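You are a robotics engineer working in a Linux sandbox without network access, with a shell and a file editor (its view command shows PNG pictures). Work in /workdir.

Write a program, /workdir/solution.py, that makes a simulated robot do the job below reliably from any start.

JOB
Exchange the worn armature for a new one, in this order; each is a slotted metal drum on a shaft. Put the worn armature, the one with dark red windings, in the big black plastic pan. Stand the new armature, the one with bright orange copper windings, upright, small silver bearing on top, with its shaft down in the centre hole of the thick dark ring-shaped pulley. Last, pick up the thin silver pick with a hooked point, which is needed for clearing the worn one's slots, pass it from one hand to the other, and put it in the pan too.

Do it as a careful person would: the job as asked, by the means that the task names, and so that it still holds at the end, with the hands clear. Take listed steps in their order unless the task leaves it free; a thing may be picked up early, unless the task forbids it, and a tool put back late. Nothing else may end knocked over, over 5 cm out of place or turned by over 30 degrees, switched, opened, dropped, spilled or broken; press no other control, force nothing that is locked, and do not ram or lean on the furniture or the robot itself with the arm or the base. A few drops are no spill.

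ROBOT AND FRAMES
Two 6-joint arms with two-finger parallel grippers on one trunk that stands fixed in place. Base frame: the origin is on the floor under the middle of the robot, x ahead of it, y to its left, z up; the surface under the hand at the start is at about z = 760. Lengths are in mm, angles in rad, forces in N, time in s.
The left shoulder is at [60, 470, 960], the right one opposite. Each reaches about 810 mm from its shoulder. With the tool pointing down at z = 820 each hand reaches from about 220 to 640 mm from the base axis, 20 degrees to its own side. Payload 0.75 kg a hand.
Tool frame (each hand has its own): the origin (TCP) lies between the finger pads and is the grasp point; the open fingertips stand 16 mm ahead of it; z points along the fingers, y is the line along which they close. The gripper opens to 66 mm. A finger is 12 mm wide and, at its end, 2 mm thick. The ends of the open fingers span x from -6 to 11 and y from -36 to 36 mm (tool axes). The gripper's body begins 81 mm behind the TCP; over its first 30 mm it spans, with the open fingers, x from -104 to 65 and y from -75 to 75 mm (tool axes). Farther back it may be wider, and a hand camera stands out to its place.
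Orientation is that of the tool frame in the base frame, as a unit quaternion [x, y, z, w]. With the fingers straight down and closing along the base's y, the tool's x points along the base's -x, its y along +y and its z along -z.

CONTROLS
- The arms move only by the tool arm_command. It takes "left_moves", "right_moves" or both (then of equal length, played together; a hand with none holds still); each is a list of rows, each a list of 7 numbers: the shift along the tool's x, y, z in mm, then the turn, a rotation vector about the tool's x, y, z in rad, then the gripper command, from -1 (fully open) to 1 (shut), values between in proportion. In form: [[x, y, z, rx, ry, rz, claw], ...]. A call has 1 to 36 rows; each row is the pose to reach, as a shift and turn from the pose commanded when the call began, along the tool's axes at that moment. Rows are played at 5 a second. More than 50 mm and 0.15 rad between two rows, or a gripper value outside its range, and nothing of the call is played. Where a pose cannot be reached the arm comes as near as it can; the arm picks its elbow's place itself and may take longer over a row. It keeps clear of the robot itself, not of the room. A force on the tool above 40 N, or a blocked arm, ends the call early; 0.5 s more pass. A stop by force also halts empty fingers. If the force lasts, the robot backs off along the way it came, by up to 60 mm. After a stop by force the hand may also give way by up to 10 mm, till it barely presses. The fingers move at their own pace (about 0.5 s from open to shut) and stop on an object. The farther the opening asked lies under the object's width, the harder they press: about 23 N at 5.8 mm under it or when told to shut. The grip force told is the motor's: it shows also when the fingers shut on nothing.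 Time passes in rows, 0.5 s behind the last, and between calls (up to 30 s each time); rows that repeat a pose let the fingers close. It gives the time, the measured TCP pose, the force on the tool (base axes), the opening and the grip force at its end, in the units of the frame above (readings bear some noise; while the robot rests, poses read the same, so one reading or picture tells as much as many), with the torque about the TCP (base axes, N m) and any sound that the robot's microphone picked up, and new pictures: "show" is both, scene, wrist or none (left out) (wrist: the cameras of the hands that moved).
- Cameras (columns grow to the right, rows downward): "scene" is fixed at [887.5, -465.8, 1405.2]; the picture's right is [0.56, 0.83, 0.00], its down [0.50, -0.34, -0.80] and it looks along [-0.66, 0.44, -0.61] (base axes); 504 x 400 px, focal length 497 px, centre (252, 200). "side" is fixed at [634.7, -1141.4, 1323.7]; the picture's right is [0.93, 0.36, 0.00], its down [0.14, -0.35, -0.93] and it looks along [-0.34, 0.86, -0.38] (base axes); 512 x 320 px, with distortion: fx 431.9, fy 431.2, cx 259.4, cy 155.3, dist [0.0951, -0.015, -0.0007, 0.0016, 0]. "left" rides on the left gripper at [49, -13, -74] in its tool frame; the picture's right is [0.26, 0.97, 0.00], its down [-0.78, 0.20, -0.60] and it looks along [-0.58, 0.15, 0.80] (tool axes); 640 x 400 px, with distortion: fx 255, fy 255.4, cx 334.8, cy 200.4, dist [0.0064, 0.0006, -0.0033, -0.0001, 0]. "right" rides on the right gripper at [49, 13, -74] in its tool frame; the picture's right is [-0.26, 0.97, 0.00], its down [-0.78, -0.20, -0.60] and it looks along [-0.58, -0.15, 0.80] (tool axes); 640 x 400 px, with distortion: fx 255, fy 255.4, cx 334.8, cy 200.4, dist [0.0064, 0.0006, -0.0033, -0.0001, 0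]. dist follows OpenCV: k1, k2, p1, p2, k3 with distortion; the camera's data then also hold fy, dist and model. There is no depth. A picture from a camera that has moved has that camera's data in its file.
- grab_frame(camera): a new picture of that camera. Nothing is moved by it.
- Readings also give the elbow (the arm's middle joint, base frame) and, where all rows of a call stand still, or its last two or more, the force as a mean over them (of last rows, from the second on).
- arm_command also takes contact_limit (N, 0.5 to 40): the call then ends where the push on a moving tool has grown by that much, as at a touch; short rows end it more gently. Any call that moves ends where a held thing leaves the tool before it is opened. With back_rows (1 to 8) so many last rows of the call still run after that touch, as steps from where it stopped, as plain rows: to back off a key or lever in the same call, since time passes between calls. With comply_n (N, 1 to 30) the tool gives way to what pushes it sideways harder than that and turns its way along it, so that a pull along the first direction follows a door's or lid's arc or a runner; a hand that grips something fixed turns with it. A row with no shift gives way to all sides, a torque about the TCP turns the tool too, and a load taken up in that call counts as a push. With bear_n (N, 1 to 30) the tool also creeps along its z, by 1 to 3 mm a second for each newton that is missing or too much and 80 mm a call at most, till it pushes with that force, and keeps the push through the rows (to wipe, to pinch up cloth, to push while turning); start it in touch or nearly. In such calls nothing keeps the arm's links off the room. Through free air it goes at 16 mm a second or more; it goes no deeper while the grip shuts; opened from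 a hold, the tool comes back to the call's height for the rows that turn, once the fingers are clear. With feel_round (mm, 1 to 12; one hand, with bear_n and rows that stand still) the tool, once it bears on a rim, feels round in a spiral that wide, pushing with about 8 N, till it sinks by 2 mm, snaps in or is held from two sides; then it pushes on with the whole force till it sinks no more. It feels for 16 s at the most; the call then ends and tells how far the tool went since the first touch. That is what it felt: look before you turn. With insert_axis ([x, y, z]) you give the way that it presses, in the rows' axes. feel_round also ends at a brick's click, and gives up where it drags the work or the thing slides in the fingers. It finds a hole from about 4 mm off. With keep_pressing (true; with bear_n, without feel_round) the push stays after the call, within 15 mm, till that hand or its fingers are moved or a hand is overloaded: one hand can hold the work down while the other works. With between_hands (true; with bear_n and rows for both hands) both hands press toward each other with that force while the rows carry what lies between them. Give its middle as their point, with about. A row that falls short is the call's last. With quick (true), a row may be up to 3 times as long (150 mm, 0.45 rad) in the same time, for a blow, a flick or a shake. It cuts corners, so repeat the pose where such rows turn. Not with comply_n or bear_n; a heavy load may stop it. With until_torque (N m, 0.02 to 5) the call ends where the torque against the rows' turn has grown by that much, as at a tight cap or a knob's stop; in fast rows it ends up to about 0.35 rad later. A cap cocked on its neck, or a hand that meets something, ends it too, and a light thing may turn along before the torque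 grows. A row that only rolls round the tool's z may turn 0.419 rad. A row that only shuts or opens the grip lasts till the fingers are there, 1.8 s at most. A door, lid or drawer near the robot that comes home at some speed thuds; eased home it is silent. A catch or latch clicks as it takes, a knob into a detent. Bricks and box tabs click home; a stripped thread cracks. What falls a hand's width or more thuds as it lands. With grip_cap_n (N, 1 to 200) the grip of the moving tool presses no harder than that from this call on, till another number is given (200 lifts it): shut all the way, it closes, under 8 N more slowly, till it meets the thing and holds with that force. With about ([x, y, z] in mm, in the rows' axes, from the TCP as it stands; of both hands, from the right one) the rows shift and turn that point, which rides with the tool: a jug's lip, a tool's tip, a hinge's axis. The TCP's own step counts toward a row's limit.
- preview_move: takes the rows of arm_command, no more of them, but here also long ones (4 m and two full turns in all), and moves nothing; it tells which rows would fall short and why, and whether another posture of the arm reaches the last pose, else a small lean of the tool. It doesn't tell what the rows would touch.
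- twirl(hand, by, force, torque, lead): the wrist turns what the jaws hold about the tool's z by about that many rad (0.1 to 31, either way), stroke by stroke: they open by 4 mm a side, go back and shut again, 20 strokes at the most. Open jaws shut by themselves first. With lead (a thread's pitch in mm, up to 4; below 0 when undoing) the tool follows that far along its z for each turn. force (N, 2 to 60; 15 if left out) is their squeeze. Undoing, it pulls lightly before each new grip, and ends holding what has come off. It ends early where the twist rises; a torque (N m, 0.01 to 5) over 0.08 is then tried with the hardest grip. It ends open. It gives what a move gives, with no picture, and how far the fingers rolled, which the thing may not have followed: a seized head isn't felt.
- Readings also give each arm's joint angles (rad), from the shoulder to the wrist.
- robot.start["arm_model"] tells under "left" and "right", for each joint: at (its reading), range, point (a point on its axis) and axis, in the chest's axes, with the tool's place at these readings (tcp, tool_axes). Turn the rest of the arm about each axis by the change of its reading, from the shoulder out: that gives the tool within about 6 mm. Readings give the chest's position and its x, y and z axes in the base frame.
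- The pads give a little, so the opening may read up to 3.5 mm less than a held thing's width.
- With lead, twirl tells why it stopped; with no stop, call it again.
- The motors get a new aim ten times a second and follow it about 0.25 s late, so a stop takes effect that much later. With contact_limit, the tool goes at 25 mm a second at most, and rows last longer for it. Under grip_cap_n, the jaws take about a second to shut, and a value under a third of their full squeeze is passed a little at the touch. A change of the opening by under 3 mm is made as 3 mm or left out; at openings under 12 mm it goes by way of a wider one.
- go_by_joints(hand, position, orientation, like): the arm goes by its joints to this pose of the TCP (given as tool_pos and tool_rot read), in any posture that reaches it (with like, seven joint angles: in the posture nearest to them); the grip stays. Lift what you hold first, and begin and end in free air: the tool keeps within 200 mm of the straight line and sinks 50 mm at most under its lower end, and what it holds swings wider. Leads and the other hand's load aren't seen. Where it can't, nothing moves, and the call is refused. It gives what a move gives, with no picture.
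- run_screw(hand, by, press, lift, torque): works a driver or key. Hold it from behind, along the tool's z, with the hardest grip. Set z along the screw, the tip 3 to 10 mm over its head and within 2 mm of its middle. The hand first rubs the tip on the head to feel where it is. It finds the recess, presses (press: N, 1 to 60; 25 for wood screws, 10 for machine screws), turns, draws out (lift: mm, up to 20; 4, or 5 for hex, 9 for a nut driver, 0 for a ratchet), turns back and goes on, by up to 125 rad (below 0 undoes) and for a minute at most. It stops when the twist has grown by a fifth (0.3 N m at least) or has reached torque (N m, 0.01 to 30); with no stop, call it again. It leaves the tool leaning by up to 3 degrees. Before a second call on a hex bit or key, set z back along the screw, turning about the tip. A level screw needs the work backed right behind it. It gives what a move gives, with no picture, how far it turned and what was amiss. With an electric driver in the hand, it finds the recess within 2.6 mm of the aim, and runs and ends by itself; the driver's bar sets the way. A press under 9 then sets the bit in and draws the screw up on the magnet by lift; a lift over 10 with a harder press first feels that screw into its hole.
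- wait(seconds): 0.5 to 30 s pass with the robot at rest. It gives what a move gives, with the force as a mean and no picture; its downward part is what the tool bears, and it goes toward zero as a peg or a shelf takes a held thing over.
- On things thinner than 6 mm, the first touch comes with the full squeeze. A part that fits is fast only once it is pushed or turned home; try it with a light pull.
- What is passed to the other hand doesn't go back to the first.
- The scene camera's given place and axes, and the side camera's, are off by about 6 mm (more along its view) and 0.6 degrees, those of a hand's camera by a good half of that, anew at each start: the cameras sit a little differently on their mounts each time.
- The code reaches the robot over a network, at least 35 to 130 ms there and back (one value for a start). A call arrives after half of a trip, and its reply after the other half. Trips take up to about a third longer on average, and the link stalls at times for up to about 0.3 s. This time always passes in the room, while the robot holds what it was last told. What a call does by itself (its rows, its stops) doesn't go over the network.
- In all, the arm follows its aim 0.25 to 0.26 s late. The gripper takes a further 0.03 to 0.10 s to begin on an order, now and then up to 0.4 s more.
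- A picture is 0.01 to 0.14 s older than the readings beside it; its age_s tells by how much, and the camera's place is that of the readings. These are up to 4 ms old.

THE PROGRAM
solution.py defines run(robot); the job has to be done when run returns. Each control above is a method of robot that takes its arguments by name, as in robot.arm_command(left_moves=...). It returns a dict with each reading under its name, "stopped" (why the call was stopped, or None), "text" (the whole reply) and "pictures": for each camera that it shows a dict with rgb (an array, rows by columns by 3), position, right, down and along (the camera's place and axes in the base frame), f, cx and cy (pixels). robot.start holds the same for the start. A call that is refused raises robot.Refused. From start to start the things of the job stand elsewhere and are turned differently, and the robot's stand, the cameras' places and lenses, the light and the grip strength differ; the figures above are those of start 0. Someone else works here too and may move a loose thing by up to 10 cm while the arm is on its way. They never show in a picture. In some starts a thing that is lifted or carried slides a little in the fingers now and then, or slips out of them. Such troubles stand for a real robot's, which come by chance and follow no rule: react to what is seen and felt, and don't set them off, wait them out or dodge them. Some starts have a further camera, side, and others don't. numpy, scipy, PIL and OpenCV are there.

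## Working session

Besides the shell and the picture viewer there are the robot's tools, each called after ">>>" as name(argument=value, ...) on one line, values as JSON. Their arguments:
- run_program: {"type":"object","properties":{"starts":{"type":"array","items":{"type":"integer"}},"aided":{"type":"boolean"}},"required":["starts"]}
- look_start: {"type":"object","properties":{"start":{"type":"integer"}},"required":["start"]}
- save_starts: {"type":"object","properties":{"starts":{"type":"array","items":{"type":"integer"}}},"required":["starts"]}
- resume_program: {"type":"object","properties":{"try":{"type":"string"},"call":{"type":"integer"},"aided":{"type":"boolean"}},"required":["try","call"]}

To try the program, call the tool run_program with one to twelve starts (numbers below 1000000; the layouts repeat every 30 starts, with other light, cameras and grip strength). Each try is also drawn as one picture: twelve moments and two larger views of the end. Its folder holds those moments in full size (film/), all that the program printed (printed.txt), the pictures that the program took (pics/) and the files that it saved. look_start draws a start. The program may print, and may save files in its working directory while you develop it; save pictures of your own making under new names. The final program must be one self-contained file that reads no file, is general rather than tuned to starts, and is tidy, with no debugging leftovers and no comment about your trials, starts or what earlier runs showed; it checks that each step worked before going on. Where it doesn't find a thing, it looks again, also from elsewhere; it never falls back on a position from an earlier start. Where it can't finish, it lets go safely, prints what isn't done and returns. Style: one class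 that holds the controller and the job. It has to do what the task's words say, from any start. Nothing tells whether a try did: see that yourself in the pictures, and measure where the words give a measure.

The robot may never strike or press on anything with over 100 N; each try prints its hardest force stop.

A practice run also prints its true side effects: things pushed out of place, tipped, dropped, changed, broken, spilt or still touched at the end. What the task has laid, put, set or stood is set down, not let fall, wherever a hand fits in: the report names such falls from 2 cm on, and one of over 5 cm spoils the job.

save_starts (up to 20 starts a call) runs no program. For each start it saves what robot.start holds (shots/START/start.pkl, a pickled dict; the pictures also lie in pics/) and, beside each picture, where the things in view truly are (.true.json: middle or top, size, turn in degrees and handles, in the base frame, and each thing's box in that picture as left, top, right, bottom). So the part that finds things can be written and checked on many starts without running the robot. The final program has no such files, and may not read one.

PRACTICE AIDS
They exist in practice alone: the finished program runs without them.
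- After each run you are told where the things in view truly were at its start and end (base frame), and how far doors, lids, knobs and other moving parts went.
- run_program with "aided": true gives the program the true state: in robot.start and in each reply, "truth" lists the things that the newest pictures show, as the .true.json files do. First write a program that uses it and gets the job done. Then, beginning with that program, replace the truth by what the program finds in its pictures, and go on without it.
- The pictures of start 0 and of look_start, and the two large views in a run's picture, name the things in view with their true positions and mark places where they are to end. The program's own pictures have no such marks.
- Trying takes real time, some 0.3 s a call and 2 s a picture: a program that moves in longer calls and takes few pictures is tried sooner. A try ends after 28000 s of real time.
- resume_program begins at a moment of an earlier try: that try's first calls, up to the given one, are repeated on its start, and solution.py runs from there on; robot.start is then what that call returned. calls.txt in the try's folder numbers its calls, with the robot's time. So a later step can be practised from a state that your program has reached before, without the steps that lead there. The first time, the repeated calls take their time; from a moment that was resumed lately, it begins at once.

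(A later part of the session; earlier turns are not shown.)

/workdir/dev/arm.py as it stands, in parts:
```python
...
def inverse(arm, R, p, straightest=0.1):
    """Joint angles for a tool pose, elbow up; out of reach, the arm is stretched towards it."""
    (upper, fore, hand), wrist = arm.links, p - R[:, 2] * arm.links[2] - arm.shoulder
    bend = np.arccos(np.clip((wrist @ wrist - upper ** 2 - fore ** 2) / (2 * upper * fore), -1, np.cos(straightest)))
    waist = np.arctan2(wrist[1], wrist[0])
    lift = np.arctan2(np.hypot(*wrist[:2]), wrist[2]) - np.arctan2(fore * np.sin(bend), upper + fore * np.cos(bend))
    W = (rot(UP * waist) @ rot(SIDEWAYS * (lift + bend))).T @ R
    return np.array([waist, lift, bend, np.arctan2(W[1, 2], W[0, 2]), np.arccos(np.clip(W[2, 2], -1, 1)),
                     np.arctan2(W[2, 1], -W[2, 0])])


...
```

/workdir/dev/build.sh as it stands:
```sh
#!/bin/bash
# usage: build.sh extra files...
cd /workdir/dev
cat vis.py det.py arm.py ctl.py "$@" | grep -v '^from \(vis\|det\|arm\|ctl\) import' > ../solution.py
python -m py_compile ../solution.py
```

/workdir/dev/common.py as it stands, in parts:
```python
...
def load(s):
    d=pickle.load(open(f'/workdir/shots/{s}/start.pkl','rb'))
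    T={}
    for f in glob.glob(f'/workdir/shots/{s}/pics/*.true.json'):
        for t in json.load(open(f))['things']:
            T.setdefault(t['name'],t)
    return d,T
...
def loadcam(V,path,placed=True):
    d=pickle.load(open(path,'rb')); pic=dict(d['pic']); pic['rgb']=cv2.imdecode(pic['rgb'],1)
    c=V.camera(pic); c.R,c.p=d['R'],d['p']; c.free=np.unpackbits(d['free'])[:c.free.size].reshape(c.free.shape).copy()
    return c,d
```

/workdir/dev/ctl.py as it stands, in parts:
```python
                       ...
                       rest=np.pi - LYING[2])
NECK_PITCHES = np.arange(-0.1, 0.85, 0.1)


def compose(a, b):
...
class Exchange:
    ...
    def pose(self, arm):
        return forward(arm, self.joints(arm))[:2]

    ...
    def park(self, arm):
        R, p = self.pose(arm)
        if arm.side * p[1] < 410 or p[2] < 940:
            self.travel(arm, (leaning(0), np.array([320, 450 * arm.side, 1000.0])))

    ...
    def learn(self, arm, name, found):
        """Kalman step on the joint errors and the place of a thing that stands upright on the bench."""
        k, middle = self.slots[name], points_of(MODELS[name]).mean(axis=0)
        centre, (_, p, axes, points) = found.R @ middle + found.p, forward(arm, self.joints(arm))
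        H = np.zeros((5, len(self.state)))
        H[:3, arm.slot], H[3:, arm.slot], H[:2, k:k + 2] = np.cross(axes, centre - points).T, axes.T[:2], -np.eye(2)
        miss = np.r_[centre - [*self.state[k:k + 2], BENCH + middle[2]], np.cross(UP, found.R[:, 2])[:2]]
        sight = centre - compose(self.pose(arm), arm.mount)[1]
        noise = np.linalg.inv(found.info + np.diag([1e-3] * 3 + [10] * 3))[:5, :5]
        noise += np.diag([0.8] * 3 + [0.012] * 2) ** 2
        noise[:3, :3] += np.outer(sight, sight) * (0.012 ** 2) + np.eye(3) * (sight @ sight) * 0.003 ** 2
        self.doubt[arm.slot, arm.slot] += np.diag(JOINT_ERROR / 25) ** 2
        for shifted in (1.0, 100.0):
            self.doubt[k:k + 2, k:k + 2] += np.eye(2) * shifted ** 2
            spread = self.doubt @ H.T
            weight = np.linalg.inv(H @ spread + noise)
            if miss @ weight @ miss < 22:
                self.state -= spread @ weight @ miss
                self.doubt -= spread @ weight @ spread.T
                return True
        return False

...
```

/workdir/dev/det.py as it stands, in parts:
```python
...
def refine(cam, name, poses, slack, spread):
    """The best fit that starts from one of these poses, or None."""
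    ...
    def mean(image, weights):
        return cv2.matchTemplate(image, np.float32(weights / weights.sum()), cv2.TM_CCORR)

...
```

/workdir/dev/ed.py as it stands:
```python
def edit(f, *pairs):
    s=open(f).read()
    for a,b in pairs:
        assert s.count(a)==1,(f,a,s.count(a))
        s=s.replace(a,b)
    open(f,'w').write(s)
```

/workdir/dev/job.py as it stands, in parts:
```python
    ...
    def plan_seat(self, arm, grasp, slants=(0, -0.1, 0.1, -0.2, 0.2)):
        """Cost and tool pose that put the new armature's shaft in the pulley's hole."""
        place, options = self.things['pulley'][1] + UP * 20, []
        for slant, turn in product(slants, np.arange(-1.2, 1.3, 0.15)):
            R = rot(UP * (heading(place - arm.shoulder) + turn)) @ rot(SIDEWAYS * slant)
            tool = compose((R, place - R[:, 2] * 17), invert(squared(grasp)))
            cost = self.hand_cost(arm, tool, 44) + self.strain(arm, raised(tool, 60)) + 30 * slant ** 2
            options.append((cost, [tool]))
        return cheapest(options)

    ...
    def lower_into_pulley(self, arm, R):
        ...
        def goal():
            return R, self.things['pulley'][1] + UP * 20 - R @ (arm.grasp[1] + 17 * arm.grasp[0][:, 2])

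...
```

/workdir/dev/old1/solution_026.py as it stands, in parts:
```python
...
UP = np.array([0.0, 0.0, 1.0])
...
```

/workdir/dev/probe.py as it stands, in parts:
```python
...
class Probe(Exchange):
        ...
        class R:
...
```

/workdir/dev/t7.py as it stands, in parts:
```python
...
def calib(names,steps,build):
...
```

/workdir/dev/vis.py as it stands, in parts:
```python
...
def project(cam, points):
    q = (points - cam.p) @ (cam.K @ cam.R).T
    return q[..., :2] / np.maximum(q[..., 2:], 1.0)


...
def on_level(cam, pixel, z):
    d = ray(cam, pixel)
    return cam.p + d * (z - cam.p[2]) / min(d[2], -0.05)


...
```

```bash
cd /workdir; python - <<'E'
import json,glob
for f in glob.glob('shots/0/pics/*scene*.true.json'):
    d=json.load(open(f)); print([k for k in d])
    for t in d['things']:
        if 'pulley' in t['name'] or t['name']=='new armature': print(t)
E
cd runs; python - <<'E'
import re,glob,numpy as np
for r in sorted(glob.glob('02[24]_*')):
    L=open(r+'/trace.txt').read().split('\n'); P=H=None; raw=[]
    for l in L:
        m=re.search(r'spot#\d+ (\w) pulley True \[(.*?)\].*true \[(.*?)\]',l)
        if m: P=(m[1],np.array(m[2].split(),float)[:2],np.array(m[3].split(),float)[:2])
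        m=re.search(r'HELD#\d+ True.* c \[(.*?)\].*true \[(.*?)\]',l)
        if m: H=(np.array(m[1].split(),float)[:2],np.array(m[2].split(),float)[:2])
        m=re.search(r'spot#\d+ (\w) new True \[(.*?)\].*true \[(.*?)\]',l)
        if m: N=(np.array(m[2].split(),float)[:2],np.array(m[3].split(),float)[:2])
        if 'new_seated yes' in l: break
    u=P[2]-[60,470]; u/=np.linalg.norm(u); B=np.array([u,[-u[1],u[0]]])
    np.set_printoptions(precision=1,suppress=True,sign=' ')
    print(r,P[0],P[2],'calib(rad,tan)',B@((P[1]-P[2])-(H[0]-H[1])),'aim',B@(H[0]-P[1]),'lowering',B@(N[1]-H[1]),'final',B@(N[1]-P[2]),'look-vs-held',B@((N[0]-N[1])-(H[0]-H[1])))
E
```

```text
['time_s', 'things']
{'name': 'new armature', 'centre': [329.0, 314.0, 815.0], 'size': [76.0, 76.0, 110.0], 'yaw': -54.0, 'tilt': 0, 'foot_top_z': [760.0, 870.0], 'box': [389, 141, 426, 186]}
{'name': 'pulley bore', 'top': [420.0, 50.0, 763.0], 'size': [35.0, 35.0], 'yaw': -90.0}
{'name': 'pulley', 'centre': [420.0, 50.0, 778.0], 'size': [104.0, 104.0, 36.0], 'yaw': -90.0, 'tilt': 0, 'foot_top_z': [760.0, 796.0], 'box': [313, 221, 372, 273]}
{'name': 'pulley bearing', 'centre': [420.0, 50.0, 781.0], 'moves': 'turns', 'axis': [0.0, 0.0, 1.0], 'pivot': [420.0, 50.0, 780.0], 'now': -0.0, 'shut_open': [0.0, 360.0], 'box': [332, 232, 354, 248]}
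022_start30 l [ 420.   50.] calib(rad,tan) [-1.8 -1.3] aim [-0.9 -0.3] lowering [ 1.3  1.5] final [-1.4 -0.1] look-vs-held [ 1.9  1.8]
022_start32 l [470. -50.] calib(rad,tan) [-1.7 -0.8] aim [-0.3 -0.1] lowering [ 2.  1.] final [ 0.  0.] look-vs-held [ 1.  -0.5]
022_start33 l [ 470.   50.] calib(rad,tan) [-2.8 -0.2] aim [ 0.7 -0.6] lowering [ 1.4  1.4] final [-0.7  0.7] look-vs-held [ 1.   1.7]
022_start35 l [ 420. -100.] calib(rad,tan) [-0.4  1.1] aim [-0.8  0.8] lowering [-1.9 -1.2] final [-3.1  0.8] look-vs-held [ 1.8  1.5]
022_start38 l [470. -50.] calib(rad,tan) [-2.2 -0.5] aim [-0.   0.9] lowering [ 0.6  0.8] final [-1.6  1.2] look-vs-held [ 2.2  1.7]
022_start39 l [470. -50.] calib(rad,tan) [ 0.7  0.4] aim [-7.2  1. ] lowering [ 3.8 -1.7] final [-2.8 -0.3] look-vs-held [ 1.8  0.5]
022_start48 l [ 420.    0.] calib(rad,tan) [-2.4  0.8] aim [ 0.2 -0.4] lowering [ 2.2 -0.4] final [ 0.  0.] look-vs-held [ 0.2  2.9]
022_start50 l [ 420. -100.] calib(rad,tan) [-0.7  1. ] aim [-0.2 -0.5] lowering [ 1.9  1.2] final [ 1.1  1.7] look-vs-held [ 1.   1.6]
022_start51 l [470. -50.] calib(rad,tan) [-0.2  0.5] aim [-0.6  0.1] lowering [ 1.6 -1.2] final [ 0.8 -0.6] look-vs-held [ 1.8  0.4]
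022_start53 l [ 470.   50.] calib(rad,tan) [-4.1  0.9] aim [-0.9  1.1] lowering [ 2.1 -2.1] final [-2.8 -0. ] look-vs-held [ 1.5  1.5]
022_start56 l [470. -50.] calib(rad,tan) [-3.6 -0.9] aim [-4.4  2. ] lowering [-1.4 -0.2] final [-9.4  1. ] look-vs-held [ 0.5 -0.4]
022_start61 l [ 420.  100.] calib(rad,tan) [-3.4 -0.3] aim [ 0.6  0.3] lowering [ 0.  0.] final [-2.8 -0. ] look-vs-held [ 0.1  1.3]
024_start31 l [ 420.  100.] calib(rad,tan) [-3.7  0.9] aim [ 0.1 -0.3] lowering [ 2.1  0.7] final [-1.4  1.4] look-vs-held [ 0.3  2. ]
024_start34 l [ 420.  100.] calib(rad,tan) [-1.9  1.1] aim [ 1.1  1. ] lowering [-1.4  1.4] final [-2.2  3.5] look-vs-held [ 1.   2.3]
024_start36 l [ 470.   50.] calib(rad,tan) [ 0.2 -0.8] aim [-0.2  0.8] lowering [ 2.8 -1.4] final [ 2.8 -1.4] look-vs-held [ 1.4  1.6]
024_start37 l [ 420.  100.] calib(rad,tan) [-4.3  2.1] aim [-0.7 -0. ] lowering [ 0.7 -0.7] final [-4.3  1.4] look-vs-held [ 0.2  3.3]
024_start40 l [ 470.   50.] calib(rad,tan) [-1.3 -0.1] aim [-2.2  0.8] lowering [ 1.4  0. ] final [-2.1  0.7] look-vs-held [ 2.1  0.9]
024_start41 l [ 420.    0.] calib(rad,tan) [-3.6 -0.5] aim [-0.6 -0.1] lowering [ 1.2  1.6] final [-3.  1.] look-vs-held [ 0.5  0.4]
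024_start42 l [470. -50.] calib(rad,tan) [-3.1 -0. ] aim [-0.5  0.3] lowering [ 1.6 -1.2] final [-2. -1.] look-vs-held [ 0.8  0. ]
024_start43 l [ 470.   50.] calib(rad,tan) [-1.4  2.6] aim [ 2.1 -0.5] lowering [ 0.7  2.1] final [ 1.4  4.3] look-vs-held [ 0.9  2.3]
024_start44 l [ 420.  100.] calib(rad,tan) [-2.3  0. ] aim [ 1.6  0.7] lowering [ 0.7 -0.7] final [ 0.  0.] look-vs-held [ 1.3  1.1]
024_start45 l [ 420.    0.] calib(rad,tan) [-1.   0.7] aim [ 0.8  0.8] lowering [ 1.2  1.6] final [ 1.  3.] look-vs-held [ 1.5  1.6]
024_start46 l [ 470.   50.] calib(rad,tan) [-3.8  1.2] aim [ 0.2 -0.5] lowering [ 1.4  0. ] final [-2.1  0.7] look-vs-held [-0.2  2.2]
024_start47 l [ 420.  100.] calib(rad,tan) [-6.2  0.3] aim [-0.1  0.3] lowering [ 0.7 -0.7] final [-5.7 -0.1] look-vs-held [ 1.3  2.4]
```

```bash
cd /workdir/runs; for s in 56 39; do echo == $s; awk '/>> lower_into_pulley/{f=1} f{print} /<< new_seated yes/{if(f) exit}' 022_start$s/trace.txt | grep -v ">>\|<<" | sed 's/ off \[.*//' | tr -s ' ' | cut -c1-170; grep "spot.* pulley" 022_start$s/trace.txt | tr -s ' '| cut -c1-170; done
```

```text
== 56
[84 t151] move l [472 -36 908] err [ 0.6 0.6 -1.3] 0.2 F [ 2 -2 2] gap 26.60 bend 0.97 
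[85 t151] HELD#31 True neck [ 4.4 0. 10.6] pitch 35 roll -0.1 c [476.1 -43. 864.9] tilt 7 s0.43>0.49 true [466 -43 864] tilt 8 yaw 25.0
[86 t155] move l [472 -35 904] err [ 0.2 0.9 -1.7] 0.1 F [0 2 0] gap 26.60 bend 0.98 
[87 t158] move l [472 -35 877] err [-1.1 -0.8 -1.1] 0.4 F [2 0 2] gap 26.60 bend 1.00 
[88 t158] move l [472 -35 868] err [-0.5 -0.7 -1.5] 0.3 F [ 2 -3 1] gap 26.60 bend 1.01 
[89 t160] move l [472 -35 852] err [ 1.3 -2.3 9.3] 1.1 F [ 1 -1 6] gap 26.20 bend 1.02 
[91 t163] grip l [29 44 44] F [-2 2 0] gap 44.10 0.10 
[92 t165] move l [457 0 905] err [-0.6 -0.9 3.3] 0.4 F [ 14 -15 -4] gap 44.10 bend 1.21 
[93 t170] move l [406 -6 964] err [1.3 0.1 4.5] 0.4 F [ 7 -9 -3] gap 60.20 bend 0.98 
[94 t170] spot#32 l new True [475.1 -42.7 816.5] tilt 0 az 0 (s0.52 w0.78) (s0.53 w0.81) true [465 -42 818] tilt 0 yaw 29.0
[9 t22] spot#1 r pulley True [460.2 -35.8 790. ] tilt 0 az 0 (s0.73 w1.02) true [470 -50 778] tilt 0 yaw -90.0 off [ 0. -0.2 -0.1 3.8 0.1 0.3]
[11 t26] spot#3 r pulley True [459.6 -39.3 790. ] tilt 0 az 0 (s0.82 w1.21) true [470 -50 778] tilt 0 yaw -90.0 off [ 0.1 -0.3 -0.1 3.5 0.7 0.9]
[13 t29] spot#5 r pulley True [459. -33.4 790. ] tilt 0 az 0 (s0.79 w1.18) true [470 -50 778] tilt 0 yaw -90.0 off [ 0.4 -0.2 -0.2 3.9 0.3 1.1]
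[47 t85] spot#15 l pulley True [472.8 -43.4 790. ] tilt 0 az 0 (s0.83 w1.17) true [470 -50 778] tilt 0 yaw -90.0 off [ 0.1 -0.4 -0.1 0.2 0.2 0.1]
[49 t90] spot#17 l pulley True [475.4 -45.4 790. ] tilt 0 az 0 (s0.81 w1.21) true [470 -50 778] tilt 0 yaw -90.0 off [ 0.2 -0.1 -0. -0.4 -0.7 -0.6]
[51 t92] spot#19 l pulley True [477.2 -47.7 790. ] tilt 0 az 0 (s0.77 w1.13) true [470 -50 778] tilt 0 yaw -90.0 off [ 0.4 -0. -0.1 -0.4 -0.8 1. ]
== 39
[76 t127] move l [471 -31 906] err [1.1 0.2 0.4] 0.4 F [ 2 -1 2] gap 26.00 bend 0.96 
[77 t127] HELD#29 True neck [ 4.7 -0. 9.3] pitch 27 roll -0.1 c [478.3 -37.3 865.6] tilt 11 s0.46>0.46 true [467 -44 864] tilt 12 yaw 76.0
[78 t128] move l [471 -31 902] err [-0.8 -0.1 -3.3] 0.2 F [ 2 -5 1] gap 26.00 bend 0.98 
[79 t129] move l [471 -31 902] err [1.1 0.7 6.1] 0.5 F [ 1 -3 -13] gap 26.00 bend 0.97 
[80 t130] move l [471 -31 902] err [ 0.4 0.9 -2.1] 0.4 F [-8 11 -3] gap 26.00 bend 0.97 
[81 t131] move l [471 -31 902] err [0.4 0.3 5.5] 0.4 F [ 16 -22 -7] gap 26.00 bend 0.98 
[82 t133] move l [471 -31 875] err [ 0.8 -0.5 0.8] 0.5 F [ 3 -2 2] gap 26.00 bend 1.01 
[83 t134] move l [471 -31 866] err [-0.7 -0.3 -0.5] 0.3 F [ 1 -3 1] gap 26.00 bend 1.01 
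[84 t136] move l [471 -31 850] err [ 3.1 -3.2 13.5] 1.7 F [-2 1 7] gap 26.00 bend 1.02 
[86 t138] grip l [29 44 44] F [ 0 0 -3] gap 43.90 0.10 
[87 t140] move l [451 -4 911] err [ 0.6 -1.2 6.5] 0.7 F [ 11 -15 -4] gap 43.90 bend 1.20 
[88 t143] move l [402 -2 974] err [2.6 0.2 1.4] 0.4 F [-5 12 -3] gap 59.90 bend 0.98 
[89 t143] spot#30 l new True [480.8 -42.4 817.8] tilt 0 az 0 (s0.43 w0.63) (s0.58 w0.86) true [468 -48 818] tilt 0 yaw 77.0
[7 t18] spot#1 r pulley True [471.3 -49.8 790. ] tilt 0 az 0 (s0.84 w1.14) true [470 -50 778] tilt 0 yaw -90.0 off [ 0. -0.4 -0.4 3. -1.2 0.6]
[9 t22] spot#3 r pulley True [476. -50.2 790. ] tilt 0 az 0 (s0.88 w1.22) true [470 -50 778] tilt 0 yaw -90.0 off [-0.1 -0.2 -0.3 2.3 -1.7 0. ]
[11 t27] spot#5 r pulley True [473.2 -43.5 790. ] tilt 0 az 0 (s0.80 w1.15) true [470 -50 778] tilt 0 yaw -90.0 off [ 0.1 -0.2 -0.3 2.7 -1.9 -0.9]
[44 t79] spot#15 l pulley True [482.9 -44.2 790. ] tilt 0 az 0 (s0.86 w1.24) true [470 -50 778] tilt 0 yaw -90.0 off [ 1.7 -0.3 -0. -1.5 1.2 -2.7]
[46 t83] spot#17 l pulley True [482.1 -43.9 790. ] tilt 0 az 0 (s0.80 w1.22) true [470 -50 778] tilt 0 yaw -90.0 off [ 2.3 -0.4 -0. -2.1 1.4 -1.3]
[48 t85] spot#19 l pulley True [482. -43.6 790. ] tilt 0 az 0 (s0.79 w1.19) true [470 -50 778] tilt 0 yaw -90.0 off [ 2.2 -0.4 -0.1 -2.2 1.6 -2.4]
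```

```bash
cd /workdir/dev; cat > t44.py <<'E'
import re,sys
from common import *
import ctl as V
np.set_printoptions(precision=1,suppress=True,sign=' ',linewidth=200)
out=[]
for r in sorted(glob.glob('/workdir/runs/02[24]_*')):
    L=open(r+'/trace.txt').read().split('\n'); looks=[]
    for l in L:
        m=re.search(r'\[(\d+) t.*spot#\d+ l pulley True \[(.*?)\].*true \[(.*?)\]',l)
        if m: looks.append((int(m[1]),np.array(m[2].split(),float),np.array(m[3].split(),float)))
        m=re.search(r'HELD#\d+ True.* c \[(.*?)\].*true \[(.*?)\]',l)
        if m: H=np.array(m[1].split(),float)-np.array(m[2].split(),float)
        if 'new_seated yes' in l: break
    n,est,true=looks[-1]
    u=true[:2]-[60,470]; u/=np.linalg.norm(u); B=np.array([[*u,0],[-u[1],u[0],0],[0,0,1]])
    cam,d=loadcam(V,r+'/cam%03d.pkl'%n)
    f=V.refine(cam,'pulley',[(np.eye(3),np.r_[est[:2],760])],36,(20,20,12,.1,.1,.15))
    c=f.p+f.R@[0,0,30]; T=np.r_[true[:2],790]
    g=V.on_level(cam,V.project(cam,c),790)
    row=np.r_[(B@(est-T-H))[:2],B@(c-T-H),(B@(g-T-H))[:2],H[2],B@(c-cam.p)]
    out.append(row); print(r[-11:],row)
out=np.array(out); print(out.mean(0),out.std(0))
E
python t44.py
```

```text
022_start30 [  -1.8   -1.3   -1.5   -4.1   -0.2   -1.    -3.8    1.5   87.2   43.5 -227.2]
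022_start32 [  -1.7   -0.8   -0.2    0.1   -0.2   -0.7   -0.2   -0.5  144.7   72.1 -190.1]
022_start33 [  -2.8   -0.2   -2.4   -1.7   -0.4   -1.4   -1.3    2.3  114.    48.5 -215.3]
022_start35 [  -0.4    1.1   -0.1    0.3    1.    -0.1    0.3   -1.   145.7   79.8 -190.8]
022_start38 [  -2.2   -0.5   -1.7    2.     2.    -0.5    2.6   -0.5  150.5   73.8 -187.2]
022_start39 [   0.7    0.4    2.6    1.7   -0.8    3.2    2.     1.6  147.    73.2 -187.3]
022_start48 [  -2.4    0.8   -2.2   -4.     0.3   -2.1   -4.    -0.2  108.1   50.1 -217.4]
022_start50 [  -0.7    1.     0.2    2.7    2.1    1.     3.1   -1.1  145.8   78.6 -187.3]
022_start51 [  -0.2    0.5    1.7    1.8    0.7    2.7    2.3    0.5  145.    73.9 -188.8]
022_start53 [  -4.1    0.9   -3.4   -2.4   -2.2   -4.2   -2.8    0.6  112.2   48.8 -219.8]
022_start56 [  -3.6   -0.9   -2.8   -2.3   -1.9   -3.6   -2.7    0.9  150.8   69.4 -189.5]
022_start61 [  -3.4   -0.3   -4.4   -3.6   -0.5   -4.4   -3.6    0.6   65.8   34.4 -237.2]
024_start31 [  -3.7    0.9   -3.8   -2.6   -1.9   -4.1   -2.8    0.7   65.5   34.9 -239.7]
024_start34 [  -1.9    1.1   -2.3   -0.1   -0.7   -2.5   -0.2   -0.1   64.8   37.3 -238.2]
024_start36 [   0.2   -0.8    2.3    1.     0.1    2.7    1.2    0.6  112.2   53.5 -216.3]
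024_start37 [  -4.3    2.1   -4.2   -0.2   -1.    -4.3   -0.2    0.8   68.4   33.6 -236.8]
024_start40 [  -1.3   -0.1   -0.1    2.9   -0.3    0.3    3.1    1.   112.6   55.8 -217. ]
024_start41 [  -3.6   -0.5   -3.    -1.3   -2.6   -4.2   -1.9    0.3  109.8   55.3 -219.4]
024_start42 [  -3.1   -0.    -1.4   -3.3   -1.9   -1.5   -3.4    1.7  152.8   68.6 -188. ]
024_start43 [  -1.4    2.6   -0.6    2.2    0.2   -1.     2.    -0.9  112.6   50.5 -219.5]
024_start44 [  -2.3    0.    -2.5   -0.5   -1.2   -2.4   -0.4    1.7   66.    39.2 -236.3]
024_start45 [  -1.     0.7    0.1   -3.4    0.7    0.8   -3.     0.8  108.2   52.6 -214.4]
024_start46 [  -3.8    1.2   -2.8    6.1    1.    -2.2    6.4    0.1  116.3   58.8 -216.1]
024_start47 [  -6.2    0.3   -7.5   -0.2   -1.    -7.6   -0.3    0.4   66.8   39.7 -237.4]
[  -2.3    0.3   -1.7   -0.4   -0.4   -1.6   -0.3    0.5  111.4   55.2 -213.2] [  1.6   0.9   2.2   2.6   1.2   2.6   2.7   0.9  31.3  14.8  19.1]
```

```bash
cd /workdir/dev; python - <<'E'
from ed import edit
edit('arm.py',("(upper, fore, hand), wrist = arm.links, p - R[:, 2] * arm.links[2] - arm.shoulder\n","upper, fore, hand = arm.links\n    wrist = p - R[:, 2] * hand - arm.shoulder\n"))
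edit('ctl.py',("        R, p = self.pose(arm)\n        if arm.side * p[1] < 410 or p[2] < 940:","        _, y, z = self.pose(arm)[1]\n        if arm.side * y < 410 or z < 940:"),
("(_, p, axes, points) = found.R","(_, _, axes, points) = found.R"),
("NECK_PITCHES = np.arange(-0.1, 0.85, 0.1)\n","NECK_PITCHES = np.arange(-0.1, 0.85, 0.1)\nSHAFT, HOLE = 25, 28  # Heights on the armature's axis and on the pulley's that meet when it stands in the hole.\n"))
edit('job.py',("self.things['pulley'][1] + UP * 20, []","self.things['pulley'][1] + UP * HOLE, []"),
("place - R[:, 2] * 17)","place - R[:, 2] * SHAFT)"),
("self.things['pulley'][1] + UP * 20 - R @ (arm.grasp[1] + 17 * arm.grasp[0][:, 2])","self.things['pulley'][1] + UP * HOLE - R @ (arm.grasp[1] + SHAFT * arm.grasp[0][:, 2])"))
E
./build.sh job.py probe.py
cat > dig3.py <<'E'
"""short digest: only events"""
import sys,glob,re
import numpy as np
for run in sorted(glob.glob('/workdir/runs/'+sys.argv[1]+'*')):
    L=open(run+'/trace.txt').read().split('\n'); ctx=''; out=[]; n={}
    for l in L:
        if '>>' in l:
            ctx=l.split('>>')[1].strip(); k=ctx.split()[0]; n[k]=n.get(k,0)+1
        t=re.sub(r'\s+',' ',l.split(' off [')[0])
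        if 'STOP' in l or 'Error' in l or 'NOTE' in l or ('<<' in l and 'False' in l and 'pick_binned' not in l) or ('False' in l and 'spot' in l and not ctx.startswith(('survey','let_go'))) or (('HELD' in l or 'OFFER' in l or 'pick_binned#' in l) and 'False' in l):
            out.append('   '+ctx[:16].ljust(17)+t[:135])
    print(run.split('start')[1],{k:v for k,v in n.items() if k in('bin_worn','seat_new','bin_pick','put_aside','pass_pick','lower_into_pulley') and (v>1 or k=='put_aside')}); print(*out,sep='\n',end='\n' if out else '')
E
```

```text
(no output)
```

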